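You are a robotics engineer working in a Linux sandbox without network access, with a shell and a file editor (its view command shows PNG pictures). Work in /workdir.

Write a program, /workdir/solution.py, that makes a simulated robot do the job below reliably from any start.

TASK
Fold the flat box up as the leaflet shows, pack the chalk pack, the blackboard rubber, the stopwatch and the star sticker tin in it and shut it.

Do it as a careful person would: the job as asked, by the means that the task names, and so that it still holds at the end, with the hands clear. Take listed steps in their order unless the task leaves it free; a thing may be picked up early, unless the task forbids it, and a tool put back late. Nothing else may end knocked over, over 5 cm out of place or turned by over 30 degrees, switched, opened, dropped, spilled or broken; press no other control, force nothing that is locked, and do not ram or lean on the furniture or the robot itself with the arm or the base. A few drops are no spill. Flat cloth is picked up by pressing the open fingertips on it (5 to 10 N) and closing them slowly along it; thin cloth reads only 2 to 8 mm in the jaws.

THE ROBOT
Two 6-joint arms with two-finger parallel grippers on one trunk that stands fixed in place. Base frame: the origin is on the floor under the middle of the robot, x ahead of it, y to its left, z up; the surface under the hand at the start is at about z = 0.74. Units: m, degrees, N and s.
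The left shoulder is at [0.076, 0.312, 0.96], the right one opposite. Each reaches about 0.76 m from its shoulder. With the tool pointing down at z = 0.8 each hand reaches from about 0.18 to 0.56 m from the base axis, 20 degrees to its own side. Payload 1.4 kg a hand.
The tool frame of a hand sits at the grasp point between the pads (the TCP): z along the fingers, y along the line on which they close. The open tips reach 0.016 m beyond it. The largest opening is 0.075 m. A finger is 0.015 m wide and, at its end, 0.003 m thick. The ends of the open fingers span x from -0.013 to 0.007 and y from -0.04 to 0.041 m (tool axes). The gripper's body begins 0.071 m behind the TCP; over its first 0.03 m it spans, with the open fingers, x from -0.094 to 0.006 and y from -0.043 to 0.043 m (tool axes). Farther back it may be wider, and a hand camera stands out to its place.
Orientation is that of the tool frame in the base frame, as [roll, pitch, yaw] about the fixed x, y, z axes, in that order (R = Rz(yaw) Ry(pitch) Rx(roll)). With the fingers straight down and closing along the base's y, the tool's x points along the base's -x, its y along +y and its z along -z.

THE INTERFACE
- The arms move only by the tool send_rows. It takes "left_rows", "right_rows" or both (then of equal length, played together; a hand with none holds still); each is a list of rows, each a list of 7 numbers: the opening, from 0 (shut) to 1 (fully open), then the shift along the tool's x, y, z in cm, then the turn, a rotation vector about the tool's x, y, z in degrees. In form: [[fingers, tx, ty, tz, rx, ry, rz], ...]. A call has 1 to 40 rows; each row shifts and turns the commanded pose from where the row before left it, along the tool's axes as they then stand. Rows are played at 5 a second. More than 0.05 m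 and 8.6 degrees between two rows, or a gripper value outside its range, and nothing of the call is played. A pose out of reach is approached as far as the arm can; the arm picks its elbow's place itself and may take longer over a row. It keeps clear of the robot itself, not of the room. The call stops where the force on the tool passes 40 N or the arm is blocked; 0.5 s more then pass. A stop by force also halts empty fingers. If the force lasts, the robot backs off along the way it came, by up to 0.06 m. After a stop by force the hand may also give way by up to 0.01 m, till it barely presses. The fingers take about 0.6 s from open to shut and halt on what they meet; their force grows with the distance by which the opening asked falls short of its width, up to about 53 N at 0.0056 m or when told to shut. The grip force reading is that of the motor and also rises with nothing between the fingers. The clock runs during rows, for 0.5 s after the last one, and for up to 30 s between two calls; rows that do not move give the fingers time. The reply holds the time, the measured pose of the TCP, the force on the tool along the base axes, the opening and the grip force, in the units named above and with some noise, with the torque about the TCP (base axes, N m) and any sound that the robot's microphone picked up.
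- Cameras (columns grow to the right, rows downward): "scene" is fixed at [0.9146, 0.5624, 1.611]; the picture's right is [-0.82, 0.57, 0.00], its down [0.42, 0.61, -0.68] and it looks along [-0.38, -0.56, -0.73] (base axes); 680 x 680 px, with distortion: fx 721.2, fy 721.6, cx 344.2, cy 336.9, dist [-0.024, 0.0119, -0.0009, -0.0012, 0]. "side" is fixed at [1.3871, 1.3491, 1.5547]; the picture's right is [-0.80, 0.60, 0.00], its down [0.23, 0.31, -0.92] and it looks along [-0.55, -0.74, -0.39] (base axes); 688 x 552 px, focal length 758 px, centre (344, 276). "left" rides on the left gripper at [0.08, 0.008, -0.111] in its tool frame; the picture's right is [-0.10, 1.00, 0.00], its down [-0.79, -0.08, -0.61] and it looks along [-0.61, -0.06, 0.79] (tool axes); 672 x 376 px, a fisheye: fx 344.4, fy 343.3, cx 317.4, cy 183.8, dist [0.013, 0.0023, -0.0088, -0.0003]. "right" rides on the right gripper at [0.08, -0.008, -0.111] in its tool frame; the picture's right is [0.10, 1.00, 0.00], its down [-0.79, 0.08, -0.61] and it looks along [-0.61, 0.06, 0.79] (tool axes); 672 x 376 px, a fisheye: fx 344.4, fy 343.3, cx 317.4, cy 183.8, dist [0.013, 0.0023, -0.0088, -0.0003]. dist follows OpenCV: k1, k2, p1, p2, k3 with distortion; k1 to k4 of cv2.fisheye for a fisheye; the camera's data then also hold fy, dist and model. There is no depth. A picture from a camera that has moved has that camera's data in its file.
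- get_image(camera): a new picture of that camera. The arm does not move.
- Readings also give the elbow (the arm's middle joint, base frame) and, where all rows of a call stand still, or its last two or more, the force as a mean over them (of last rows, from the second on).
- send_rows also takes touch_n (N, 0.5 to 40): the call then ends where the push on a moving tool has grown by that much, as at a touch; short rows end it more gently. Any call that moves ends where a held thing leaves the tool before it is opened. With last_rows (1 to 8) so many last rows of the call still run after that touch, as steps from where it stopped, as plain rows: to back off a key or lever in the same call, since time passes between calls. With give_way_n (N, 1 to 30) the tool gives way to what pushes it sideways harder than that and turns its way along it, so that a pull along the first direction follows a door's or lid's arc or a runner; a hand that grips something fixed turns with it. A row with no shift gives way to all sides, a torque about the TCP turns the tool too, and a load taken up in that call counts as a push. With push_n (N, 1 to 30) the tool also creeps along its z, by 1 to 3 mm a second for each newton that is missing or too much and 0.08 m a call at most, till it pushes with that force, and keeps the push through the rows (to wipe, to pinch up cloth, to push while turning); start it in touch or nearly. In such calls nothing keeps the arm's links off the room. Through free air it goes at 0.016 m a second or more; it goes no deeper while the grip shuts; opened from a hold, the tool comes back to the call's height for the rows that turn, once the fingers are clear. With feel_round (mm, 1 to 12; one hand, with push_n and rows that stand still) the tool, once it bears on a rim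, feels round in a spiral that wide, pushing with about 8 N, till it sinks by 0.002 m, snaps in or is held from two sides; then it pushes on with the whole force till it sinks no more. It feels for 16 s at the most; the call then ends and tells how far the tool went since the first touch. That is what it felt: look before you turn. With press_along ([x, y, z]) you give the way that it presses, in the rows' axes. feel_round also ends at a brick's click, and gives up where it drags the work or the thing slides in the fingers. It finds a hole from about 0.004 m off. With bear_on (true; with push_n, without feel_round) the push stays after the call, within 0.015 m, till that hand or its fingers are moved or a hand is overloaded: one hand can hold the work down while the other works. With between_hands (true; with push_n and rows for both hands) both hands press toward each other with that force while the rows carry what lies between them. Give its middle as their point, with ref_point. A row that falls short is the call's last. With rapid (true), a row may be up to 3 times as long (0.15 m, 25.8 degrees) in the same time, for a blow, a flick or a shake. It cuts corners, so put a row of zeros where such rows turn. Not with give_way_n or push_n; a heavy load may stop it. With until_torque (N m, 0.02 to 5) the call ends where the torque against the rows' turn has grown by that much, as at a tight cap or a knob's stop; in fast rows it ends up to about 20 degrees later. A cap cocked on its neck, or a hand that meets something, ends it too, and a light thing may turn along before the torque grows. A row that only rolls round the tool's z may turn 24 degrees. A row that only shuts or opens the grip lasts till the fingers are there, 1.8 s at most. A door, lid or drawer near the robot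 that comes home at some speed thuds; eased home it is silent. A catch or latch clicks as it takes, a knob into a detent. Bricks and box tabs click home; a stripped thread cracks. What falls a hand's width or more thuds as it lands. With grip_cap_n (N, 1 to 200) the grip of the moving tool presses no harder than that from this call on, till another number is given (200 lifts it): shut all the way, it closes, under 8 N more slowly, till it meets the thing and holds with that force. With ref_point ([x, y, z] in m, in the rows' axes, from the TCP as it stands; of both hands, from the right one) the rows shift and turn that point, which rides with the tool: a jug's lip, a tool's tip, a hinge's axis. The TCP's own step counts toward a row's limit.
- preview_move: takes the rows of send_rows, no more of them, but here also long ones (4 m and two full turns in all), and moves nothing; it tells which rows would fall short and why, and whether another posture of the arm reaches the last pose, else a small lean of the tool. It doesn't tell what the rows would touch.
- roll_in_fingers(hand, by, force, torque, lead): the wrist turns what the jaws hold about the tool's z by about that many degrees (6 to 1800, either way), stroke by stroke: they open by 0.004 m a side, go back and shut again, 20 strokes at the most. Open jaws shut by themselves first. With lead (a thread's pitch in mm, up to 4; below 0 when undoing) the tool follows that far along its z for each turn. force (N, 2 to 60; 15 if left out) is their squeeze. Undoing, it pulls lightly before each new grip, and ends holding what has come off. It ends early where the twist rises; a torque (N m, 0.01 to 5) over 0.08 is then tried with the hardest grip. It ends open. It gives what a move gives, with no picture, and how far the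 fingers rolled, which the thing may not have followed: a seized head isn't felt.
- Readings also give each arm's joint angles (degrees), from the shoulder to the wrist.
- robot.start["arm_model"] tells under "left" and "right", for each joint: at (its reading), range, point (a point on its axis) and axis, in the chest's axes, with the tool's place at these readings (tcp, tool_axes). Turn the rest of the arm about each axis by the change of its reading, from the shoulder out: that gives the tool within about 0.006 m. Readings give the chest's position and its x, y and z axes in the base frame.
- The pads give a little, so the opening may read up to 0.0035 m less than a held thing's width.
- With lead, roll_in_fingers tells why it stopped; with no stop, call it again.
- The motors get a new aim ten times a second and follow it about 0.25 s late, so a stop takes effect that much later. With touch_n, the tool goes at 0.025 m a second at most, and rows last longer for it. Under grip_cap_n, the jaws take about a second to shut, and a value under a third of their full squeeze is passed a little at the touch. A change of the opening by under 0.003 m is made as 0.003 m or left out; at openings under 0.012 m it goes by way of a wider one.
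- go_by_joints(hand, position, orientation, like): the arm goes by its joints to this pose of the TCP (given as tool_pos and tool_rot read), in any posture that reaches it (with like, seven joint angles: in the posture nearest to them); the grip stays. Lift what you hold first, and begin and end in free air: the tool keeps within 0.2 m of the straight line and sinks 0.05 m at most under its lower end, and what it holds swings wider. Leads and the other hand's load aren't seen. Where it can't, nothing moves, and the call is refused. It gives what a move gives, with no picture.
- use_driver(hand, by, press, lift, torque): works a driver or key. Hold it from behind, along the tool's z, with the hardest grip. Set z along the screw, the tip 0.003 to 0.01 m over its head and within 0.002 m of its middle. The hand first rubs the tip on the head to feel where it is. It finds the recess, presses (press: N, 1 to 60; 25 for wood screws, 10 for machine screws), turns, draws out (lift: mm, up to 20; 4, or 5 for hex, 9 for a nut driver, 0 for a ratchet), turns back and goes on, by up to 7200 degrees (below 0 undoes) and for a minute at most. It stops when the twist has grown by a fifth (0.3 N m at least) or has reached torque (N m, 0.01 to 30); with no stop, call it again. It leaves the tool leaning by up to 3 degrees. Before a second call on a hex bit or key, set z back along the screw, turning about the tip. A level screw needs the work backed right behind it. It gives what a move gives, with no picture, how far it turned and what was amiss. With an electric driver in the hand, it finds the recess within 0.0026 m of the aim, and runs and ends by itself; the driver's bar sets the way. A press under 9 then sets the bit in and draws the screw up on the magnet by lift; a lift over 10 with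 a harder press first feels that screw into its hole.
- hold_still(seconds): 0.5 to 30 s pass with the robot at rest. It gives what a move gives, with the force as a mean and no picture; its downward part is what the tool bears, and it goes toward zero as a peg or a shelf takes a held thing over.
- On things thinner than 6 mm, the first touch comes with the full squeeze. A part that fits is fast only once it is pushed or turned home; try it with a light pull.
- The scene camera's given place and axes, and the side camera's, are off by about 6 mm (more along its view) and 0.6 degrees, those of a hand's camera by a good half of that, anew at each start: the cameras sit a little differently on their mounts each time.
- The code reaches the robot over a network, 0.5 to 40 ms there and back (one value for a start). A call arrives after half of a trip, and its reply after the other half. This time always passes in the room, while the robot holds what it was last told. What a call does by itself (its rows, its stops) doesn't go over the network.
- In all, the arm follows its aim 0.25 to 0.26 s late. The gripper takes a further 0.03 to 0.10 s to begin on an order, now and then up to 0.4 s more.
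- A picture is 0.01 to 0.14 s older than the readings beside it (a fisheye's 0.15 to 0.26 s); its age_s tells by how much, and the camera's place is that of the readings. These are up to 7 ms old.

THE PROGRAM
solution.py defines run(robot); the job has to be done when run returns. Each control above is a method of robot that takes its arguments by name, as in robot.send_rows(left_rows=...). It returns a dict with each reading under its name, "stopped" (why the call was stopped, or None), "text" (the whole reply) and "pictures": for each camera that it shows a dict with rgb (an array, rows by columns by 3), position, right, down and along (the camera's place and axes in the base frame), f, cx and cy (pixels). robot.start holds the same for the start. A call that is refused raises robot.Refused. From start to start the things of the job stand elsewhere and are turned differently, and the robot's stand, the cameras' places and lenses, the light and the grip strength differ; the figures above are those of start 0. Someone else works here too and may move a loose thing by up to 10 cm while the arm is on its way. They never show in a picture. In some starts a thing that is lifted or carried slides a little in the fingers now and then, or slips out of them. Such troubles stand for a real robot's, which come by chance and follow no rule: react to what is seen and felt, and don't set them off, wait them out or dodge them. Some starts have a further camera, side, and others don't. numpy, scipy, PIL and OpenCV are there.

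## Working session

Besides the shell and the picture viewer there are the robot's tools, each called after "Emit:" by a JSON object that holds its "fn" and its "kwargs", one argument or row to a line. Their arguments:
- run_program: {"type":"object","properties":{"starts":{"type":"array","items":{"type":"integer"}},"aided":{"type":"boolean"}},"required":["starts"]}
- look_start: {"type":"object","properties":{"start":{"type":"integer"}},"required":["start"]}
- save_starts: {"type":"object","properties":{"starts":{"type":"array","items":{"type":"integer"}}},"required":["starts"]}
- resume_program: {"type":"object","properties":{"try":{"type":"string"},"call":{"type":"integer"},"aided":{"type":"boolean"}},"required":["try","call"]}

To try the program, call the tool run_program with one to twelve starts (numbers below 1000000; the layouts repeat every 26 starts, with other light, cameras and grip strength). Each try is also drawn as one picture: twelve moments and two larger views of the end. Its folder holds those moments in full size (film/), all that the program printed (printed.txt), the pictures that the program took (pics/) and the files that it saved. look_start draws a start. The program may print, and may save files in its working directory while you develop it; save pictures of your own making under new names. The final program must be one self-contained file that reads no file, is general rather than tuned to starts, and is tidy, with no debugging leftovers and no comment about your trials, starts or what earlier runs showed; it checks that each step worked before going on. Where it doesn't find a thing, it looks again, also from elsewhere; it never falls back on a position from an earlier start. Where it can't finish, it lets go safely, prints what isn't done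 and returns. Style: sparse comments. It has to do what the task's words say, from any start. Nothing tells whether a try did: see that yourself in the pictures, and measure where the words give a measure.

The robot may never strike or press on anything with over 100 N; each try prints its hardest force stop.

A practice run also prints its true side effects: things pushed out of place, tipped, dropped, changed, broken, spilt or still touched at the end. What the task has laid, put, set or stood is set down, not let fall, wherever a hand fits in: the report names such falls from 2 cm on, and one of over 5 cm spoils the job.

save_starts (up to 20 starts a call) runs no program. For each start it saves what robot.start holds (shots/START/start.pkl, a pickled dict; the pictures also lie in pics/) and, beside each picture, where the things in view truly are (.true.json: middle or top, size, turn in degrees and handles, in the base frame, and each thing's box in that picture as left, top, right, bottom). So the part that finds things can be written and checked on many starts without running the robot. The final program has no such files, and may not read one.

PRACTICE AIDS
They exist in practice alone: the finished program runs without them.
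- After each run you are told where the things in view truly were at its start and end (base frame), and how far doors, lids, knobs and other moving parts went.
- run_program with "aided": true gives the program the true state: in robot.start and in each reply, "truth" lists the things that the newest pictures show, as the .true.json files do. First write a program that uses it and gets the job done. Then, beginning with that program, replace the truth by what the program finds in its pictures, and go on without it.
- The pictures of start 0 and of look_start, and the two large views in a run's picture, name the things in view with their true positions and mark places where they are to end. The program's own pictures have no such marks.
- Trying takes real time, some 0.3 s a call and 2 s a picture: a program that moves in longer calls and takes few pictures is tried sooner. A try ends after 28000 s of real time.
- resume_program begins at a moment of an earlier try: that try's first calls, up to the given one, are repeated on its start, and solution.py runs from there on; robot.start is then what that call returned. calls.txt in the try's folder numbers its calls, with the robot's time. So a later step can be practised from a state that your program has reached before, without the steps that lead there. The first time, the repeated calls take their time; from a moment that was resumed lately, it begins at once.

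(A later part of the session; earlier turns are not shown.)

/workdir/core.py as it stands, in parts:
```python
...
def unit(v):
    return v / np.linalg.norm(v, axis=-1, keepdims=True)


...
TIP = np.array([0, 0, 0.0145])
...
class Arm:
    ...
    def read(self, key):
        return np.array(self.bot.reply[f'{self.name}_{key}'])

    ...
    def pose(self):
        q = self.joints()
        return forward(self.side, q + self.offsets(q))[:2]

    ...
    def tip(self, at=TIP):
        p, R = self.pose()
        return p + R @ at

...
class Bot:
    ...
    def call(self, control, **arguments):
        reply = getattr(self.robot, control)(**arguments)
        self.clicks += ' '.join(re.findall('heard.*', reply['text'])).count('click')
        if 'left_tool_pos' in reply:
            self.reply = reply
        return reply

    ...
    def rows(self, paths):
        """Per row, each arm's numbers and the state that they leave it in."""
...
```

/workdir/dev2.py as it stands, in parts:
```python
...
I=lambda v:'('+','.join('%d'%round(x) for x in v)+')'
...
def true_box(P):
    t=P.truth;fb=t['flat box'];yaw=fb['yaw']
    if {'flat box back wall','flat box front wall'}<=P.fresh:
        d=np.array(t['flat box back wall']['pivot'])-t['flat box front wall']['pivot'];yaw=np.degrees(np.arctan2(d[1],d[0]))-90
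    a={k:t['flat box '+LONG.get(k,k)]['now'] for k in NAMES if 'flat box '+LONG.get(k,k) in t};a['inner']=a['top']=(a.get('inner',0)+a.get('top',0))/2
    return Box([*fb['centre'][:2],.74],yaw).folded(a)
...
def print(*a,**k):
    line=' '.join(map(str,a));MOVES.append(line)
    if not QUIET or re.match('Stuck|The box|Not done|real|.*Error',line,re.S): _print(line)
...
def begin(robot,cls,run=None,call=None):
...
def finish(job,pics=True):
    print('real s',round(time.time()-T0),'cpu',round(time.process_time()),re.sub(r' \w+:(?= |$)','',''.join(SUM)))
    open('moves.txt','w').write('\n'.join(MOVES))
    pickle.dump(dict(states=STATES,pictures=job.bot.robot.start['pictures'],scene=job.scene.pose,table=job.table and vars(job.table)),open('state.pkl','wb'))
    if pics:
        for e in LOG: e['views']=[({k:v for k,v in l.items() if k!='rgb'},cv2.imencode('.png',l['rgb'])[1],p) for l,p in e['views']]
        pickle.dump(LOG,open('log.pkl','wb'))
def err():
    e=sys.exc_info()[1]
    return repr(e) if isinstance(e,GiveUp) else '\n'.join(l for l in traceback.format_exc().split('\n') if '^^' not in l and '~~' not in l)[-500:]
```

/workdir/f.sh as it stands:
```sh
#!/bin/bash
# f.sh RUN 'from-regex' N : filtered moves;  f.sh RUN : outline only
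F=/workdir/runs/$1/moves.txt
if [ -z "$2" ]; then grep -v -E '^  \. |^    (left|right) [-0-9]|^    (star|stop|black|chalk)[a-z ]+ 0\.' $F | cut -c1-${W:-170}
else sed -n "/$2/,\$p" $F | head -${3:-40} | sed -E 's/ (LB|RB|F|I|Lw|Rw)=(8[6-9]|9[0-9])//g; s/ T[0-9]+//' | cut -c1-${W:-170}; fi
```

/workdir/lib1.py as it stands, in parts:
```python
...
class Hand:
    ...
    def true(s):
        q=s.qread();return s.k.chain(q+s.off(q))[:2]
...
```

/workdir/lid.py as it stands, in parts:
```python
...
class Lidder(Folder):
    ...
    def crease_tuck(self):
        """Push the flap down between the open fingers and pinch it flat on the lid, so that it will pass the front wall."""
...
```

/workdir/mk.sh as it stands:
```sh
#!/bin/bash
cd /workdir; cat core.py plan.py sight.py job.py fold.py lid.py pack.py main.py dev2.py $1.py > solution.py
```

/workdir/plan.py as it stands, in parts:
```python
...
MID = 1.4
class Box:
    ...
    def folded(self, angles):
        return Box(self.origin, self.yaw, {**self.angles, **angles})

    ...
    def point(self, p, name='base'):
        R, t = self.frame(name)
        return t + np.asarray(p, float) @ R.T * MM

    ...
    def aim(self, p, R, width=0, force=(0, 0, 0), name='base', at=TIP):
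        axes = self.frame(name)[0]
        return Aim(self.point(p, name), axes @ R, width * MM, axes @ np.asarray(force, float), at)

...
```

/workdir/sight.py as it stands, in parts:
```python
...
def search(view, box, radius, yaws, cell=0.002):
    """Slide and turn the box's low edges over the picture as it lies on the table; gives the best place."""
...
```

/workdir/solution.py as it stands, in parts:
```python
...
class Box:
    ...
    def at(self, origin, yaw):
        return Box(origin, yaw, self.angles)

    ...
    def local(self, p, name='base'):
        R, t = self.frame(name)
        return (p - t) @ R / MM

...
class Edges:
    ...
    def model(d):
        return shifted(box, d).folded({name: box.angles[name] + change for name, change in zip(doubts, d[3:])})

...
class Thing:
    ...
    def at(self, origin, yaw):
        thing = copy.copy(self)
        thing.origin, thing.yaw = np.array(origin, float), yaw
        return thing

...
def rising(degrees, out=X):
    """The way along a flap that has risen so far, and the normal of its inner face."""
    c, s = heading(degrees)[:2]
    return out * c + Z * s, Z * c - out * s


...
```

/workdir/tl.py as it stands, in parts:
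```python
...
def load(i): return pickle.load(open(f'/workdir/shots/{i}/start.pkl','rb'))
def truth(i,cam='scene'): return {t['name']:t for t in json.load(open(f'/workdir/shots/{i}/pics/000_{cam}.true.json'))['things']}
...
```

```bash
cd /workdir && python - <<'E'
import glob,re
for f in sorted(glob.glob('runs/09[0234]_*/moves.txt')):
    L=open(f).read().split('\n')
    i=[i for i,l in enumerate(L) if l.startswith('creasing the tuck')]
    if not i: continue
    i=i[0];prev=re.findall(r'(?:B|lid|tk)=\d+/\d+',L[i-1]);rows=[]
    for m in L[i+1:i+40]:
        if m.startswith('  look') and rows: break
        g=re.search(r'\|l .* w[89] \|r \((-?\d+),(-?\d+),(-?\d+)\)\S* F\((-?\d+),(-?\d+),(-?\d+)\) w(\d+)',m)
        if g: rows.append((g.groups(),(re.search(r'lid=(\d+)',m) or [0,'18'])[1],(re.search(r'tk=(\d+)',m) or [0,'100'])[1]))
    if len(rows)>7: print(f[5:16],' '.join(prev),'x',rows[3][0][0],'y',rows[3][0][1],'w',rows[3][0][6],' '.join(f'{r[1]}/{r[2]}' for r in rows[:8]),'Fz',[int(r[0][5]) for r in rows[3:7]])
E
```

```text
090_start52 B=32/32 lid=5/5 tk=69/69 x 42 y 140 w 39 4/78 5/84 10/103 12/118 12/132 12/152 15/172 5/104 Fz [6, 4, 5, 4]
090_start53 B=36/41 lid=5/7 tk=82/81 x 39 y 146 w 40 7/100 8/111 9/81 11/82 14/84 35/85 57/82 31/79 Fz [4, 8, 9, 7]
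090_start57 B=36/41 lid=5/7 tk=77/76 x 40 y 137 w 39 7/84 7/94 12/110 14/123 15/136 14/153 15/172 7/104 Fz [4, 4, 4, 5]
090_start62 B=39/41 lid=2/6 tk=84/79 x 0 y 111 w 38 6/82 6/94 11/106 11/117 13/136 12/168 12/172 6/104 Fz [4, 4, 2, 3]
090_start73 B=39/41 lid=5/7 tk=75/75 x 41 y 138 w 39 7/81 8/90 13/106 13/120 14/134 14/155 18/172 8/104 Fz [4, 4, 3, 5]
092_start53 B=38/42 lid=6/7 tk=81/80 x 0 y 120 w 34 7/86 7/95 8/94 12/106 13/120 14/135 15/155 15/172 Fz [2, 2, 3, 4]
092_start58 B=38/40 lid=4/7 tk=79/80 x 42 y 142 w 31 6/84 7/96 8/100 12/109 12/122 13/139 13/154 13/172 Fz [2, 3, 2, 4]
092_start59 B=38/42 lid=5/7 tk=79/75 x 41 y 144 w 31 7/89 8/100 8/100 12/108 13/122 13/136 14/154 14/172 Fz [2, 3, 3, 3]
092_start61 B=38/42 lid=5/7 tk=77/76 x 42 y 144 w 31 6/87 7/94 8/100 12/110 12/122 13/142 13/155 18/172 Fz [3, 3, 2, 3]
092_start62 B=38/41 lid=3/7 tk=91/80 x 39 y 144 w 33 7/95 7/104 8/100 11/107 13/120 13/135 13/154 14/172 Fz [1, 4, 3, 4]
092_start74 B=38/41 lid=4/7 tk=77/76 x 42 y 143 w 31 7/85 7/92 8/95 12/108 13/122 13/137 13/153 18/172 Fz [2, 4, 4, 3]
092_start76 B=39/38 lid=6/8 tk=78/79 x 43 y 145 w 31 7/88 8/96 8/97 12/106 13/121 13/136 14/155 13/172 Fz [2, 4, 4, 4]
092_start89 B=40/42 lid=5/7 tk=78/75 x 41 y 142 w 31 7/82 8/92 8/94 12/106 14/122 14/137 14/154 14/172 Fz [2, 4, 3, 4]
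093_start80 B=35/38 lid=4/7 tk=85/80 x 41 y 144 w 33 7/89 7/100 8/100 12/108 12/119 13/135 14/153 18/172 Fz [3, 3, 3, 3]
093_start81 B=38/37 lid=5/7 tk=80/80 x 40 y 144 w 34 7/85 7/95 8/94 11/104 13/122 13/132 14/154 18/172 Fz [3, 4, 4, 4]
093_start82 B=38/42 lid=4/7 tk=81/80 x -1 y 118 w 34 7/82 7/95 8/92 13/107 13/118 14/134 18/154 18/172 Fz [3, 3, 3, 5]
093_start86 B=37/39 lid=3/7 tk=81/79 x 2 y 121 w 31 7/87 7/100 7/100 12/105 14/120 18/134 18/153 18/172 Fz [2, 5, 3, 4]
093_start90 B=36/40 lid=5/7 tk=80/79 x 41 y 144 w 31 7/85 7/95 8/96 12/106 13/118 13/135 13/153 14/172 Fz [2, 3, 4, 4]
093_start91 B=37/40 lid=5/7 tk=78/76 x 42 y 145 w 34 7/85 8/94 8/96 12/105 14/121 14/133 14/154 18/172 Fz [1, 4, 3, 5]
093_start92 B=38/36 lid=2/5 tk=78/80 x 43 y 142 w 34 5/81 5/91 6/93 10/106 10/115 11/134 11/153 12/172 Fz [3, 4, 4, 6]
093_start98 B=37/35 lid=5/7 tk=80/80 x 41 y 143 w 33 7/89 7/100 8/100 12/110 12/123 13/136 14/154 14/172 Fz [1, 4, 4, 4]
094_start75 B=37/41 lid=5/7 tk=80/79 x 39 y 143 w 34 7/90 7/100 8/100 12/107 13/124 13/136 13/154 14/172 Fz [2, 2, 5, 4]
094_start77 B=39/38 lid=5/7 tk=78/80 x 0 y 117 w 34 7/83 7/96 8/94 12/104 14/120 14/132 18/156 18/172 Fz [2, 4, 5, 3]
094_start93 B=33/40 lid=4/5 tk=81/81 x 41 y 172 w 31 5/81 5/92 6/92 10/105 9/118 11/135 10/155 14/172 Fz [2, 2, 4, 2]
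094_start94 B=36/35 lid=4/5 tk=67/70 x 41 y 117 w 34 5/74 6/84 6/83 12/106 14/118 13/133 13/156 13/172 Fz [2, 5, 4, 3]
094_start95 B=38/42 lid=5/7 tk=77/76 x 42 y 144 w 31 7/83 7/91 8/91 12/104 13/117 14/133 13/152 18/172 Fz [3, 4, 2, 2]
094_start96 B=38/36 lid=5/7 tk=82/80 x 39 y 148 w 34 6/85 6/95 7/96 12/100 14/100 22/105 71/96 79/94 Fz [4, 7, 11, 7]
094_start97 B=37/35 lid=4/6 tk=79/80 x 0 y 120 w 31 6/82 6/93 7/91 12/106 13/119 13/135 14/154 18/172 Fz [2, 5, 4, 3]
094_start99 B=38/41 lid=5/7 tk=76/75 x 42 y 147 w 31 7/88 7/95 8/97 13/100 18/100 33/100 78/92 82/86 Fz [2, 8, 9, 7]
```

```bash
cd /workdir && cat x5.py x6.py; W=170 ./f.sh 094_start99 | grep -B2 'creasing the tuck';  W=170 ./f.sh 094_start96 | grep -B2 'creasing the tuck'; python - <<'E'
import json,glob
f=glob.glob('/workdir/shots/*/pics/*scene.true.json')[0]
d=json.load(open(f));d=d if isinstance(d,list) else list(d.values())[0]
print([x for x in d if 'flap' in x['name']][:1])
E
```

```text
def run(robot):
    global VERBOSE
    job=begin(robot,Packer,'082_start6',1136);job.tray_home=None
    try:
        job.achieve('shutting the lid', job.shut_lid, lambda now: now['back'] + now['lid'] > 176 and now['tuck'] > 80, LAST_PLACE, 1)
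    except Exception: print(err())
    finally: finish(job)
def run(robot):
    global VERBOSE
    job=begin(robot,Packer,'088_start33',112);VERBOSE=True
    def show(tag):
        a=job.left;r=job.bot.reply
        print(tag,'t%.1f'%r['time_s'],'q',np.degrees(a.joints()).round(1),'cmd',np.degrees(inverse(1,*a.command)[0]).round(1),'F',r['left_ft_force'],'z',round(1000*(a.tip()[2]-.74)),'ang',r.get('left_joint angles'))
    mv=job.left.move;n=[0]
    def move(*a,**k):
        mv(*a,**k);show('moved')
        if len(a)==3 and a[-1].p[2]>.78:
            for i in range(8): job.bot.wait(.5);show('hold')
    job.left.move=move
    try:
        for _ in job.lift_blank(): pass
    except Exception: print(err())
    show('end')
    for i in range(4): job.bot.wait(.5);show('hold')
  look v3 s0.77 (365,-101,-154) #607 t958 d(-3,9)-1 I=86/90
  look v3 s0.76 (365,-103,-153) #635 t1007 d(-5,10)-1 B=38/41? lid=5/7 tk=76/75
creasing the tuck at (365,-103,207)
  look v3 s0.78 (361,-69,-139) #927 t1296 d(4,-3)+0 LF=94/90
  look v4 s0.82 (359,-69,-139) #966 t1366 d(2,-3)-0 LF=94/90 B=38/36 lid=5/7 tk=82/80
creasing the tuck at (359,-69,221)Traceback (most recent call last):
  File "<stdin>", line 4, in <module>
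TypeError: 'float' object is not iterable
```

```bash
cd /workdir && cat > x5.py <<'E'
def run(robot):
    job=begin(robot,Packer,'094_start99',635);P=job.bot.robot;a=job.right;mv=a.move
    def move(*x,**k):
        mv(*x,**k)
        if a.aim.p[2]>.86 and job.left.busy:
            job.bot.call('get_image',camera='scene');job.bot.call('get_image',camera='right')
            T=true_box(P);B=job.box.folded(T.angles);p,R=a.pose();c=B.point((0,298.5,MID),'lid');d=np.cross(R[:,2],job.box.R@X);d*=np.sign(d@job.box.R@-Y)
            tips=[p+R@(TIP+s*Y*a.width/2) for s in(-1,1)]
            print([round(T.angles[k]) for k in('back','lid','tuck')],'back' if 'flat box back wall' in P.fresh else '',[I([(t-c)@unit(d)*1000,(t-c)@R[:,2]*1000]) for t in tips],'e',I(job.box.R.T@(a.tip(a.aim.at)-a.aim.p)*1000),'F',I(job.box.R.T@a.read('ft_force')),'z',I(job.box.R.T@R[:,2]*100),'x',I(job.box.R.T@R[:,0]*100),P.n)
    a.move=move
    try:
        for _ in job.crease_tuck(): pass
    except Exception: print(err())
    finally: finish(job,False)
E
./mk.sh x5
```

```text
(no output)
```

Emit:
{"fn": "resume_program", "kwargs": {
  "try": "094_start99",
  "call": 635,
  "aided": true
}}

```text
start 99: the program ran to its end; ended at 1057 s after 55 calls; force stops 1, the hardest at 40 N; side effects: none; picture: runs/095_start99/film.png
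truly, at the start (base frame, m): flat box middle [0.382, -0.114, 0.741], turned -128.0 degrees; chalk pack middle [0.654, 0.284, 0.754], turned -44.0 degrees; flat box inside top [0.383, -0.115, 0.743], turned -128.0 degrees; blackboard rubber middle [0.587, 0.219, 0.754], turned -51.0 degrees; stopwatch middle [0.732, 0.202, 0.753], turned -37.0 degrees; star sticker tin middle [0.661, 0.138, 0.753], turned -62.0 degrees; flat box front wall middle [0.294, -0.046, 0.741], turned to -0.0 degrees (shut 90.0, open 0.0); flat box right side middle [0.305, -0.214, 0.741], turned to 0.0 degrees (shut 90.0, open 0.0); flat box right front ear middle [0.216, -0.145, 0.741], turned to -0.0 degrees (shut 90.0, open 0.0); flat box wall top middle [0.272, -0.029, 0.741], turned to -0.0 degrees (shut 90.0, open 0.0); flat box inner wall middle [0.25, -0.013, 0.741], turned to -0.0 degrees (shut 90.0, open 0.0); flat box back wall middle [0.47, -0.182, 0.741], turned to -0.0 degrees (shut 90.0, open 0.0); flat box right back ear middle [0.393, -0.282, 0.741], turned to 0.0 degrees (shut 90.0, open 0.0); flat box left side middle [0.459, -0.015, 0.741], turned to 0.0 degrees (shut 90.0, open 0.0); flat box left front ear middle [0.37, 0.054, 0.741], turned to -0.0 degrees (shut 90.0, open 0.0); flat box left back ear middle [0.547, -0.082, 0.741], turned to 0.0 degrees (shut 90.0, open 0.0)
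truly, at the end (base frame, m): flat box middle [0.374, -0.11, 0.741], turned -154.0 degrees; chalk pack middle [0.654, 0.284, 0.754], turned -44.0 degrees; flat box inside top [0.375, -0.111, 0.743], turned -154.0 degrees; blackboard rubber middle [0.587, 0.219, 0.754], turned -51.0 degrees; stopwatch middle [0.732, 0.202, 0.753], turned -37.0 degrees; star sticker tin middle [0.661, 0.138, 0.753], turned -62.0 degrees; flat box lid flap middle [0.472, -0.314, 0.894], turned to 104.1 degrees (shut 90.0, open 0.0); flat box left front ear middle [0.403, -0.004, 0.766], turned to 89.6 degrees (shut 90.0, open 0.0); flat box wall top middle [0.338, -0.035, 0.791], turned to 81.8 degrees (shut 90.0, open 0.0); flat box inner wall middle [0.34, -0.038, 0.767], turned to 97.3 degrees (shut 90.0, open 0.0); flat box front wall middle [0.337, -0.032, 0.766], turned to 89.5 degrees (shut 90.0, open 0.0); flat box left side middle [0.466, -0.066, 0.766], turned to 90.2 degrees (shut 90.0, open 0.0); flat box right lid wing middle [0.357, -0.312, 0.842], turned to 70.0 degrees (shut 90.0, open 0.0); flat box lid middle [0.454, -0.277, 0.827], turned to 7.3 degrees (shut 90.0, open 0.0); flat box right front ear middle [0.273, -0.066, 0.766], turned to 89.6 degrees (shut 90.0, open 0.0); flat box left back ear middle [0.477, -0.153, 0.766], turned to 90.3 degrees (shut 90.0, open 0.0)
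truly, parts that move: flat box front wall turns from 90 (shut) to 0 (open) degrees: -0 at the start, -2.7 to 90.6 on the way, 89.5 at the end; flat box right side turns from 90 (shut) to 0 (open) degrees: 0 at the start, 0 to 149.4 on the way, 90.3 at the end; flat box right front ear turns from 90 (shut) to 0 (open) degrees: -0 at the start, -39.9 to 139.2 on the way, 89.6 at the end; flat box wall top turns from 90 (shut) to 0 (open) degrees: -0 at the start, -0.1 to 98.5 on the way, 81.8 at the end; flat box inner wall turns from 90 (shut) to 0 (open) degrees: -0 at the start, -0 to 100.4 on the way, 97.3 at the end; flat box back wall turns from 90 (shut) to 0 (open) degrees: -0 at the start, -0 to 41.8 on the way, 41.1 at the end; flat box right back ear turns from 90 (shut) to 0 (open) degrees: 0 at the start, -39.9 to 152.3 on the way, 90 at the end; flat box left side turns from 90 (shut) to 0 (open) degrees: 0 at the start, 0 to 160.2 on the way, 90.2 at the end
[0, 7, 84]  ['(42,-137)', '(91,-137)'] e (1,1,0) F (0,2,2) z (-26,-19,-95) x (97,-6,-25) 651
[0, 7, 94]  ['(46,-132)', '(95,-132)'] e (1,3,-2) F (0,1,0) z (-26,-19,-95) x (97,-5,-25) 655
[0, 8, 94]  ['(66,-135)', '(100,-135)'] e (1,4,1) F (-3,5,2) z (-26,-18,-95) x (97,-5,-25) 659
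[0, 13, 106]  ['(173,-139)', '(204,-139)'] e (1,2,1) F (-5,5,3) z (-26,-18,-95) x (97,-5,-25) 663
[0, 14, 123]  ['(173,-126)', '(204,-126)'] e (1,3,4) F (-3,3,4) z (-26,-18,-95) x (97,-5,-25) 667
[0, 15, 135]  ['(174,-114)', '(203,-114)'] e (1,3,5) F (1,2,0) z (-27,-18,-95) x (96,-6,-26) 671
[0, 15, 155]  ['(175,-99)', '(196,-99)'] e (0,3,2) F (0,2,4) z (-26,-18,-95) x (97,-6,-25) 675
[0, 18, 172]  ['(175,-88)', '(183,-88)'] e (0,-1,5) F (-1,-1,6) z (-26,-19,-95) x (96,-6,-26) 679
[0, 10, 104]  ['(156,-98)', '(217,-98)'] e (2,0,-3) F (0,0,1) z (-25,-20,-95) x (97,-6,-24) 684
[0, 7, 104]  ['(72,-140)', '(142,-140)'] e (1,-1,-1) F (3,-4,-1) z (-25,-19,-95) x (97,-5,-24) 688
real s 1247 cpu 2
```

```bash
cd /workdir && cat > x5.py <<'E'
def run(robot):
    job=begin(robot,Packer,RUN,CALL);P=job.bot.robot;a=job.right;mv=a.move;model=job.box
    job.box=job.box.folded({'back':job.box.angles['back']+DB}).at(job.box.point(SHIFT),job.box.yaw)
    def move(*x,**k):
        mv(*x,**k)
        if a.aim.p[2]>.86 and job.left.busy:
            if 'flat box lid flap' not in P.fresh: job.bot.call('get_image',camera='right')
            T=true_box(P);c=model.point(T.local(np.array(P.truth['flat box lid flap']['pivot'])));p,R=a.pose()
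            y,z=model.local(c)[1:];al=np.degrees(np.arctan2(z,y-86.5));l=T.angles['lid'];sw=al+l*.23;along,inw=(model.R@v for v in rising(sw,Y))
            tips=sorted([((t-c)@inw*1000,(c-t)@along*1000) for t in[p+R@(TIP+s*Y*a.width/2) for s in(-1,1)]])
            print('sw%d lid%d tk%d'%(sw,l,T.angles['tuck']),*map(I,tips),'F',I(job.box.R.T@a.read('ft_force')),end=' | ') if 0 else OUT.append('s%d l%d t%d %s%s F%d'%(sw,l,T.angles['tuck'],*map(I,tips),a.read('ft_force')[2]))
    a.move=move;OUT=[]
    try:
        for _ in job.crease_tuck(): pass
    except Exception: print(err())
    finally: print(' | '.join(OUT));finish(job,False)
E
cat > t5.sh <<'E'
#!/bin/bash
cd /workdir; ./mk.sh x5; echo "RUN,CALL,DB,SHIFT=$1" >> solution.py
E
chmod +x t5.sh; ./t5.sh "'094_start99',635,0,(0,0,0)"
```

```text
(no output)
```

Emit:
{"fn": "resume_program", "kwargs": {
  "try": "094_start99",
  "call": 635,
  "aided": true
}}

```text
start 99: the program ran to its end; ended at 1056 s after 35 calls; force stops 0; side effects: none; picture: runs/096_start99/film.png
truly, at the start (base frame, m): flat box middle [0.382, -0.114, 0.741], turned -128.0 degrees; chalk pack middle [0.654, 0.284, 0.754], turned -44.0 degrees; flat box inside top [0.383, -0.115, 0.743], turned -128.0 degrees; blackboard rubber middle [0.587, 0.219, 0.754], turned -51.0 degrees; stopwatch middle [0.732, 0.202, 0.753], turned -37.0 degrees; star sticker tin middle [0.661, 0.138, 0.753], turned -62.0 degrees; flat box front wall middle [0.294, -0.046, 0.741], turned to -0.0 degrees (shut 90.0, open 0.0); flat box right side middle [0.305, -0.214, 0.741], turned to 0.0 degrees (shut 90.0, open 0.0); flat box right front ear middle [0.216, -0.145, 0.741], turned to -0.0 degrees (shut 90.0, open 0.0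); flat box wall top middle [0.272, -0.029, 0.741], turned to -0.0 degrees (shut 90.0, open 0.0); flat box inner wall middle [0.25, -0.013, 0.741], turned to -0.0 degrees (shut 90.0, open 0.0); flat box back wall middle [0.47, -0.182, 0.741], turned to -0.0 degrees (shut 90.0, open 0.0); flat box right back ear middle [0.393, -0.282, 0.741], turned to 0.0 degrees (shut 90.0, open 0.0); flat box left side middle [0.459, -0.015, 0.741], turned to 0.0 degrees (shut 90.0, open 0.0); flat box left front ear middle [0.37, 0.054, 0.741], turned to -0.0 degrees (shut 90.0, open 0.0); flat box left back ear middle [0.547, -0.082, 0.741], turned to 0.0 degrees (shut 90.0, open 0.0)
truly, at the end (base frame, m): flat box middle [0.374, -0.109, 0.741], turned -154.0 degrees; chalk pack middle [0.654, 0.284, 0.754], turned -44.0 degrees; flat box inside top [0.375, -0.111, 0.743], turned -154.0 degrees; blackboard rubber middle [0.587, 0.219, 0.754], turned -51.0 degrees; stopwatch middle [0.732, 0.202, 0.753], turned -37.0 degrees; star sticker tin middle [0.661, 0.138, 0.753], turned -62.0 degrees; flat box lid flap middle [0.473, -0.313, 0.894], turned to 104.1 degrees (shut 90.0, open 0.0); flat box wall top middle [0.338, -0.034, 0.791], turned to 81.7 degrees (shut 90.0, open 0.0); flat box inner wall middle [0.34, -0.038, 0.767], turned to 97.3 degrees (shut 90.0, open 0.0); flat box front wall middle [0.337, -0.031, 0.766], turned to 89.5 degrees (shut 90.0, open 0.0); flat box left side middle [0.466, -0.065, 0.766], turned to 90.2 degrees (shut 90.0, open 0.0); flat box right lid wing middle [0.357, -0.312, 0.842], turned to 70.0 degrees (shut 90.0, open 0.0); flat box lid middle [0.455, -0.276, 0.827], turned to 7.3 degrees (shut 90.0, open 0.0); flat box left back ear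 middle [0.477, -0.152, 0.766], turned to 90.3 degrees (shut 90.0, open 0.0); flat box left lid wing middle [0.56, -0.227, 0.83], turned to 1.2 degrees (shut 90.0, open 0.0); flat box right side middle [0.283, -0.153, 0.766], turned to 90.3 degrees (shut 90.0, open 0.0)
truly, parts that move: flat box front wall turns from 90 (shut) to 0 (open) degrees: -0 at the start, -0 to 90.1 on the way, 89.5 at the end; flat box right side turns from 90 (shut) to 0 (open) degrees: 0 at the start, 0 to 90.3 on the way, 90.3 at the end; flat box right front ear turns from 90 (shut) to 0 (open) degrees: -0 at the start, -0 to -0 on the way, -0 at the end; flat box wall top turns from 90 (shut) to 0 (open) degrees: -0 at the start, -0 to 81.9 on the way, 81.7 at the end; flat box inner wall turns from 90 (shut) to 0 (open) degrees: -0 at the start, -0 to 98.7 on the way, 97.3 at the end; flat box back wall turns from 90 (shut) to 0 (open) degrees: -0 at the start, -0 to 61.7 on the way, 58.9 at the end; flat box right back ear turns from 90 (shut) to 0 (open) degrees: 0 at the start, 0 to 90 on the way, 90 at the end; flat box left side turns from 90 (shut) to 0 (open) degrees: 0 at the start, 0 to 90.2 on the way, 90.2 at the end
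s41 l6 t81 (-8,-38)(31,-8) F1 | s42 l7 t93 (-7,-31)(32,-2) F1 | s44 l7 t92 (1,-21)(29,-2) F1 | s76 l12 t106 (-4,3)(27,5) F3 | s76 l13 t119 (-1,12)(31,14) F4 | s77 l15 t137 (-2,25)(27,26) F4 | s77 l14 t152 (-1,39)(21,39) F4 | s78 l16 t172 (-2,44)(6,44) F3 | s69 l10 t104 (-7,43)(52,53) F1 | s44 l7 t104 (11,-23)(69,17) F-2
real s 81 cpu 1
```

```bash
cd /workdir && ls && cat lid.py
```

```text
a1.py
a2.py
a3.py
bak
cal0.py
cal1.py
cal14.pkl
cal14b.pkl
cal2.py
core.py
dbg1.py
dev.py
dev2.py
devbot.py
e1.py
e10.py
e11.py
e12.py
e13.py
e2.py
e3.py
e4.py
e5.py
e6.py
e7.py
e8.py
e9.py
ed.py
ev.sh
f.sh
fit0.py
fit1.py
fit14.pkl
fitcol.py
fitcol2.py
fitcol3.py
fold.py
g.sh
inbox.py
it.py
it2.py
it3.py
it4.py
it5.py
it6.py
it7.py
it8.py
it9.py
job.py
kin0.py
lay.py
lg.py
lg2.py
lg3.py
lg4.py
lg5.py
lg6.py
lib0.py
lib1.py
lid.py
main.py
mk.sh
mock.py
mock2.py
mos.py
old_core.py
old_plan.py
p1.py
pack.py
pics
places.py
plan.py
runs
sc.py
sc2.py
sc3.py
scan1.py
scan2.py
scan3.py
scan4.py
scan5.py
scan6.py
sheet.py
shots
show.py
sight.py
solution.py
st1.py
start0
steps.py
t1.py
t2.py
t3.py
t4.py
t5.py
t5.sh
t6.py
t7.py
t8.py
t9.py
tl.py
tr.py
v
vt.py
x1.py
x2.py
x3.py
x4.py
x5.py
x6.py


# ---------------------------------------------------------------- back wall and lid

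BACK_PLACE = (0.388, -0.12, -124)
FLAP_PLACES = {'right wing': (0.37, -0.115, -128), 'tuck': (0.365, -0.1, -154), 'left wing': (0.362, -0.088, -82)}
LAST_PLACE = (0.355, -0.095, -113)
POISED, BENT, NEARLY_SHUT = 116, 130, 157  # angles of the lid from the table
WINGS_IN = {'back': (91, 0), 'left wing': (88, 0), 'right wing': (88, 0)}
SHUT = {**WINGS_IN, 'lid': (91, 0), 'tuck': (100, 0)}
AJAR = {**WINGS_IN, 'lid': (72, 8), 'tuck': (100, 0)}
OPEN = {'back': (52, 15), 'lid': (32, 15), 'tuck': (100, 10), 'left wing': (72, 8), 'right wing': (72, 8)}


def swung(box, angle, share=0.77):
    """The box with its lid at this angle from the table; the back wall takes a share of the change till it is upright."""
    back = min(90, box.angles['back'] + (angle - swing(box)) * share)
    return box.folded({'back': back, 'lid': angle - back})


def clear(arm, paths, stages, skip=()):
    """How far each path keeps the hand, its pads apart, from the box as it stands at each of its aims."""
    balls = Sweep(arm, [aim for path in paths for aim in path]).balls[:, ABOVE_PADS].reshape(len(paths), len(stages), -1, 3)
    return np.min([(stage.distance(balls[:, i], skip) - RADII[ABOVE_PADS]).min(1) for i, stage in enumerate(stages)], 0)


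def astride(box, first_lean, last_lean):
    """The right hand astride the lid's edge: one fingertip behind the lid, the other so far out and ahead of it."""
    def at(angle, out=52, ahead=30, force=(0, 0, 0)):
        lean, width = np.interp(angle, [60, 115], [first_lean, last_lean]), np.hypot(out, ahead) * MM
        R = box.R @ turn(Y, 12) @ turn(X, lean) @ attitude(180 + np.degrees(np.arctan2(out, ahead)))
        down = -box.R @ rising(max(angle, 90 + lean), Y)[0] * 0.056
        return Aim(swung(box, angle).point((68, 298.5, 0), 'lid') + down, R, width, box.R @ force, TIP + (0.007, width / 2, 0))
    return at


def on_left_wing(box, flip, out, lean):
    """The left hand's shut fingertips on the outer face of the left wing."""
    def at(angle, wing, force=0):
        z = box.R @ unit(np.r_[np.tan(np.radians([out, lean])), -1])
        x = unit(np.cross(box.R @ X, z)) * flip
        tip = swung(box, angle).folded({'left wing': wing}).point((-117, 250, -2.5), 'left wing')
        return Aim(tip, np.column_stack([x, np.cross(z, x), z]), 0, box.R @ X * force)
    return at


class Lidder(Folder):
    def with_front_held(self, options, stages):
        return self.teamwork(options, lambda arm, worker, _: self.front_holder(arm, worker, stages))

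    def raise_back(self):
        """Lift the box by its front to get a finger under a wing, and fold up the back wall with the lid."""
        box = self.box
        ups = [box.folded({'back': min(a, 90), 'lid': max(a - 90, 0)}) for a in np.linspace(min(swing(box) + 23, 50), 115, 9)]
        downs = [box.folded({'back': back, 'lid': 13}) for back in (90, 70, 50, 37)]

        def plan(y, lean, trail):
            def at(stage, force=0):
                z = box.R @ attitude(0, lean, np.interp(swing(stage), [65, 115], [0, trail]))[:, 2]
                _, along, inward = stage.frame('lid')[0].T
                across = unit(np.cross(along, z))
                tip = stage.point((138, y, 0), 'lid') + 0.04 * (z - max(z @ inward, 0) * inward)
                return Aim(tip, np.column_stack([np.cross(across, z), across, z]), SPAN, force * across, TIP - Y * SPAN / 2)

            up = [at(ups[0])] + [at(stage, 3) for stage in ups]
            down = [at(stage, force) for stage, force in zip(downs, (1.5, 1, 0, 0))]
            return up[0].but(box.R @ X * 0.042), up, down + [backed(down[-1], 0.07)]

        options = []
        for y, lean, trail in product((210, 240), (48, 42), (0, 15, 30)):
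            beside, up, down = parts = plan(y, lean, trail)
            gap = clear(self.right, [up[1:]], ups, ['right wing'])[0]
            options.append((self.right, [beside, *up[1::2], down[-1]], max(-gap, 0) + 4e-4 * (48 - lean) + 1e-4 * trail, parts))
        room, arm, (beside, up, down), grip = self.with_front_held(options, [ups[-2]])
        yield room
        self.approach({self.left: backed(grip, 0.05), arm: beside.but(0.05 * Z)})
        take(self.left, grip)
        arm.move(beside)
        held = slack(self.left.aim)
        self.left.move(about(held, box.point((0, -86.5, 0)), box.R @ X, 8).but(0.03 * Z))
        arm.move(up[0])
        self.expect({'back': (40, 25), 'lid': (12, 10)})
        self.left.move(held, held.but(force=-12 * Z))
        arm.move(*up)
        self.bot.wait(8)
        arm.move(*down)
        let_go(self.left)

    def fold_flap(self, name):
        """Take a wing or the tuck flap by its faces and bend it well over, swinging the lid where that makes room."""
        box, now, out = self.box, self.box.angles[name], PANELS[name][1]
        arm = self.left if 'left' in name else self.right
        if name == 'tuck':
            spots, along, slants, swings = [(-20, 318), (20, 318)], X, range(30, 106, 15), (-20, 0, 20)
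        else:
            spots, along, slants, swings = [(117 * out[0], y) for y in (225, 250)], Y, (40, 55, 70, 90), (0, 20, 40)
        grips = []
        for spot, slant, flip in product(spots, slants, (1, -1)):
            z = -heading(slant)[:2] @ [along, out]
            grips.append(((*spot, MID), np.column_stack([np.cross(flip * Z, z), flip * Z, z])))
        options = []
        for top, change in product((136, 128, 119), swings):
            stages = [swung(box, swing(box) + change * t, 0.7).folded({name: now + (top - now) * t}) for t in np.linspace(0, 1, 6)]
            stages.append(box.folded({name: SET * top}))
            paths = [[stage.aim(*grip, name=name) for stage in stages] for grip in grips]
            for grip, path, gap in zip(grips, paths, clear(arm, paths, stages, [name])):
                cost = 5e-5 * abs(change) + 4e-4 * (136 - top) + 2 * max(-0.001 - gap, 0)
                ends = [backed(path[i], 0.035, width=0.05) for i in (0, -1)]
                options.append((arm, path[::2] + path[5:6] + ends, cost, (grip, top, change)))
        room, _, (grip, top, change), hold = self.with_front_held(options, [swung(box, swing(box) + max(swings))])
        yield room

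        def at(angle, share):
            return swung(box, swing(box) + change * share, 0.7).folded({name: angle}).aim(*grip, name=name)

        first = at(now, 0).but(width=0.05)
        self.approach({arm: backed(first, 0.035), self.other(arm): backed(hold, 0.05)})
        take(self.other(arm), hold, 6)
        self.expect({name: (now, 20), 'back': (box.angles['back'], 8), 'lid': (box.angles['lid'], 6)})
        take(arm, first)
        self.expect({name: (SET * top, 45), 'back': (box.angles['back'], 8), 'lid': (box.angles['lid'], 6)})
        arm.move(*[at(now + (top - now) * t, t) for t in np.linspace(0, 1, 16)])
        self.bot.wait(20)
        arm.move(*[at(top * (SET + (1 - SET) * t), t) for t in np.linspace(1, 0, 7)])
        let_go(arm, 40, 0.035)
        let_go(self.other(arm))

    def crease_tuck(self):
        """Push the flap down between the open fingers and pinch it flat on the lid, so that it will pass the front wall."""
        box, start, now = self.box, swing(self.box), self.box.angles['tuck']

        def plan(camera, x, top, slant):
            R = box.R @ turn(X, top - 90) @ attitude(camera, slant, 180)

            def at(angle, tuck, radius, behind=25):
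                stage = swung(box, angle)
                _, along, inward = stage.frame('lid')[0].T
                c, s = heading(tuck)[:2] * radius * MM
                width = s + behind * MM
                tip = stage.point((x, 300, MID), 'lid') + c * along + s * inward
                return Aim(tip, R, width, at=TIP + np.sign(inward @ R[:, 1]) * Y * width / 2)

            down = [backed(at(start, now, 25), 0.03), at(start, now, 25), at(start + 1, now + 14, 25),
                    at(start + 3, now + 20, 25, 9), at(top, max(now + 20, 108), 26, 7),
                    at(top, 128, 33, 6), at(top, 142, 41, 5), at(top, 158, 48, 4)]
            pinch = at(top, 180, 48, 0)
            away = [at(angle, 180, depth).but(width=0.07, at=TIP - np.sign(down[0].at[1]) * Y * 0.03)
                    for angle, depth in ((top - 8, 40), (start + 4, 20), (start + 4, -20))]
            return down, pinch, away

        options = []
        for camera, x, top, slant in product((0, 180), (-40, 0, 40), (62, 70, 78), (-15, 0, 15, 30)):
            down, pinch, away = parts = plan(camera, x, top, slant)
            options.append((self.right, down[::2] + [pinch] + away, 5e-4 * (top - 62) + 1e-4 * abs(slant), parts))
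        room, arm, (down, pinch, away), hold = self.with_front_held(options, [swung(box, 85)])
        yield room
        self.approach({arm: down[0], self.left: backed(hold, 0.05)})
        take(self.left, hold, 6)
        self.expect({'tuck': (100, 30), 'back': (41, 12), 'lid': (18, 12)})
        for aim in down[1:]:
            arm.move(aim, step=0.008, persist=2)
        arm.move(*widths(pinch, 14, 7, 0, 0, 0), grip_cap_n=200, persist=2)
        self.bot.wait(15)
        arm.move(*widths(pinch, 20, 40, 60), persist=2)
        arm.move(*away)
        let_go(self.left)

    def shut_lid(self):
        """Push the lid over with a fingertip while two others keep its wings in, and press it home."""
        box, left, right, start = self.box, self.left, self.right, swing(self.box)
        options = []
        for first_lean, last_lean in product((0, 12, 24), (0, 10)):
            push = astride(box, first_lean, last_lean)
            late = [push(POISED, 29, 34), push(NEARLY_SHUT, 29, 40), push(182, 52, 0, -20 * Z)]
            early = [push(start - 6).but(HOVER), push(start - 6), push(90), push(BENT)]
            room = min(margins(right, [late], self.around)[0], 0.02)
            options.append((right, early, 1e-4 * (first_lean + 2 * last_lean) - room, (push, late, room)))
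        if start > BENT:
            push, _, room = min(options, key=lambda option: option[2])[3]
            yield room
            self.approach({right: push(start - 10, 52, 0).but(0.03 * Z)})
            return self.press_home(push)
        held_room, _, (push, late, room), stop = self.teamwork(options, lambda arm, worker, _: self.backstop(arm, worker))
        wings = [on_left_wing(box, *choice) for choice in product((1, -1), (15, 25), (0, 15, 30))]
        paths = [[wing(POISED, 74).but(-0.035 * box.R @ X), wing(POISED, 92, 4), wing(NEARLY_SHUT, 92, 4)] for wing in wings]
        rooms = np.minimum(margins(left, paths, self.around, Sweep(right, late[:2])), 0.02)
        best = np.argmax(rooms - [1.5e-4 * lean_of(path[0]) for path in paths] + self.whims(len(paths)))
        yield min(held_room, room, rooms[best])
        self.approach({right: push(start - 6).but(HOVER), left: backed(stop, 0.04)})
        self.bot.move({left: [stop], right: [push(start - 6)]})
        self.expect(OPEN)
        try:
            self.bend_lid(push, start)
            self.go({left: paths[best][0]})
            self.swing_over(push, wings[best])
        except Again:
            self.draw_back(push)
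            raise
        self.press_home(push)

    def backstop(self, arm, worker):
        """Where shut fingertips before the front wall keep the box from sliding while the lid comes over, and their room."""
        stops = [self.box.aim((x, -95, 22), attitude(camera, lean, toward))
                 for x, camera, lean, toward in product((0, 30), range(0, 360, 30), (25, 35, 45), (-100, -125, -150))]
        room = margins(arm, [[stop, backed(stop, 0.04)] for stop in stops], self.around, worker)
        sweep = Sweep(arm, stops)
        room = np.min([room, sweep.gap_from(self.box, ABOVE_PADS) + 0.012]
                      + [sweep.gap_from(swung(self.box, a), skip=FRONT) - 0.004 for a in (110, 120, BENT)], 0)
        best = np.argmax(np.minimum(room, 0.02) - [1e-4 * lean_of(stop) for stop in stops])
        return stops[best], room[best]

    def lid_angle(self):
        """The lid's angle from the table, by the fingertip behind it."""
        _, y, z = self.box.local(self.right.tip(self.right.aim.at))
        return np.degrees(np.arctan2(z - 50, y - 88))

    def bend_lid(self, push, start):
        """Crease the lid while the box can't slide, so that it takes little force from then on."""
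        self.right.busy = True
        self.right.move(*[push(a, force=a / 45 * rising(a, Y)[1]) for a in np.linspace(start, BENT, 8)], step=0.015)
        self.bot.wait(8)
        self.right.move(push(POISED))
        self.box = swung(self.box, POISED)
        self.left.move(backed(self.left.aim, 0.04))

    def swing_over(self, push, wing):
        left, right, inward = self.left, self.right, -self.box.R @ X
        self.bot.move({right: [push(POISED, 40, 32)], left: [wing(POISED, 74)]})
        for a in range(POISED, 183, 7):
            ahead, force = np.interp(a, [POISED, NEARLY_SHUT], [32, 40]), 2 * rising(a, Y)[1] * (a > POISED) - 3.5 * X - Z
            self.bot.move({right: [push(a, 29, ahead, force)], left: [wing(min(a, self.lid_angle() + 7, NEARLY_SHUT), 95, 4.5)]}, persist=2)
            if self.lid_angle() > NEARLY_SHUT - 5:
                self.bot.move({right: [push(NEARLY_SHUT + 3, 40, 36, -3 * Z), push(NEARLY_SHUT + 5, 52, 0, -4 * Z)],
                               left: [slack(left.aim).but(0.03 * inward), slack(left.aim).but(0.06 * inward + 0.02 * Z)]}, persist=2)
                return
        raise Again('the lid jams')

    def draw_back(self, push):
        """Let the lid swing open against the fingertip."""
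        self.left.move(slack(self.left.aim).but(self.box.R @ [-0.025, -0.01, 0.01]), persist=1)
        self.right.move(*[push(a) for a in np.linspace(min(self.lid_angle(), NEARLY_SHUT), 45, 8)], push(45).but(HOVER), persist=1)
        self.right.busy = False
        self.expect(OPEN)

    def press_home(self, push):
        self.expect(SHUT, AJAR, OPEN)
        for a, weight in ((166, 5), (171, 8), (176, 12), (182, 20)):
            self.right.move(push(a, 52, 0, -weight * Z), step=0.004, persist=1)
        self.bot.wait(15)
        self.right.move(*lift_off(self.right))

    def lid_flaps(self):
        self.achieve('folding up the back wall', self.raise_back, lambda now: now['back'] + now['lid'] > 42, BACK_PLACE)
        for name, place in FLAP_PLACES.items():
            self.achieve(f'folding in the {name}', lambda: self.fold_flap(name), lambda now: now[name] > 63, place)
            if name == 'tuck':
                self.achieve('creasing the tuck', self.crease_tuck, lambda now: now['tuck'] > 97, place)

    def close(self):
        self.achieve('shutting the lid', self.shut_lid, lambda now: now['back'] + now['lid'] > 176.5, LAST_PLACE)
```

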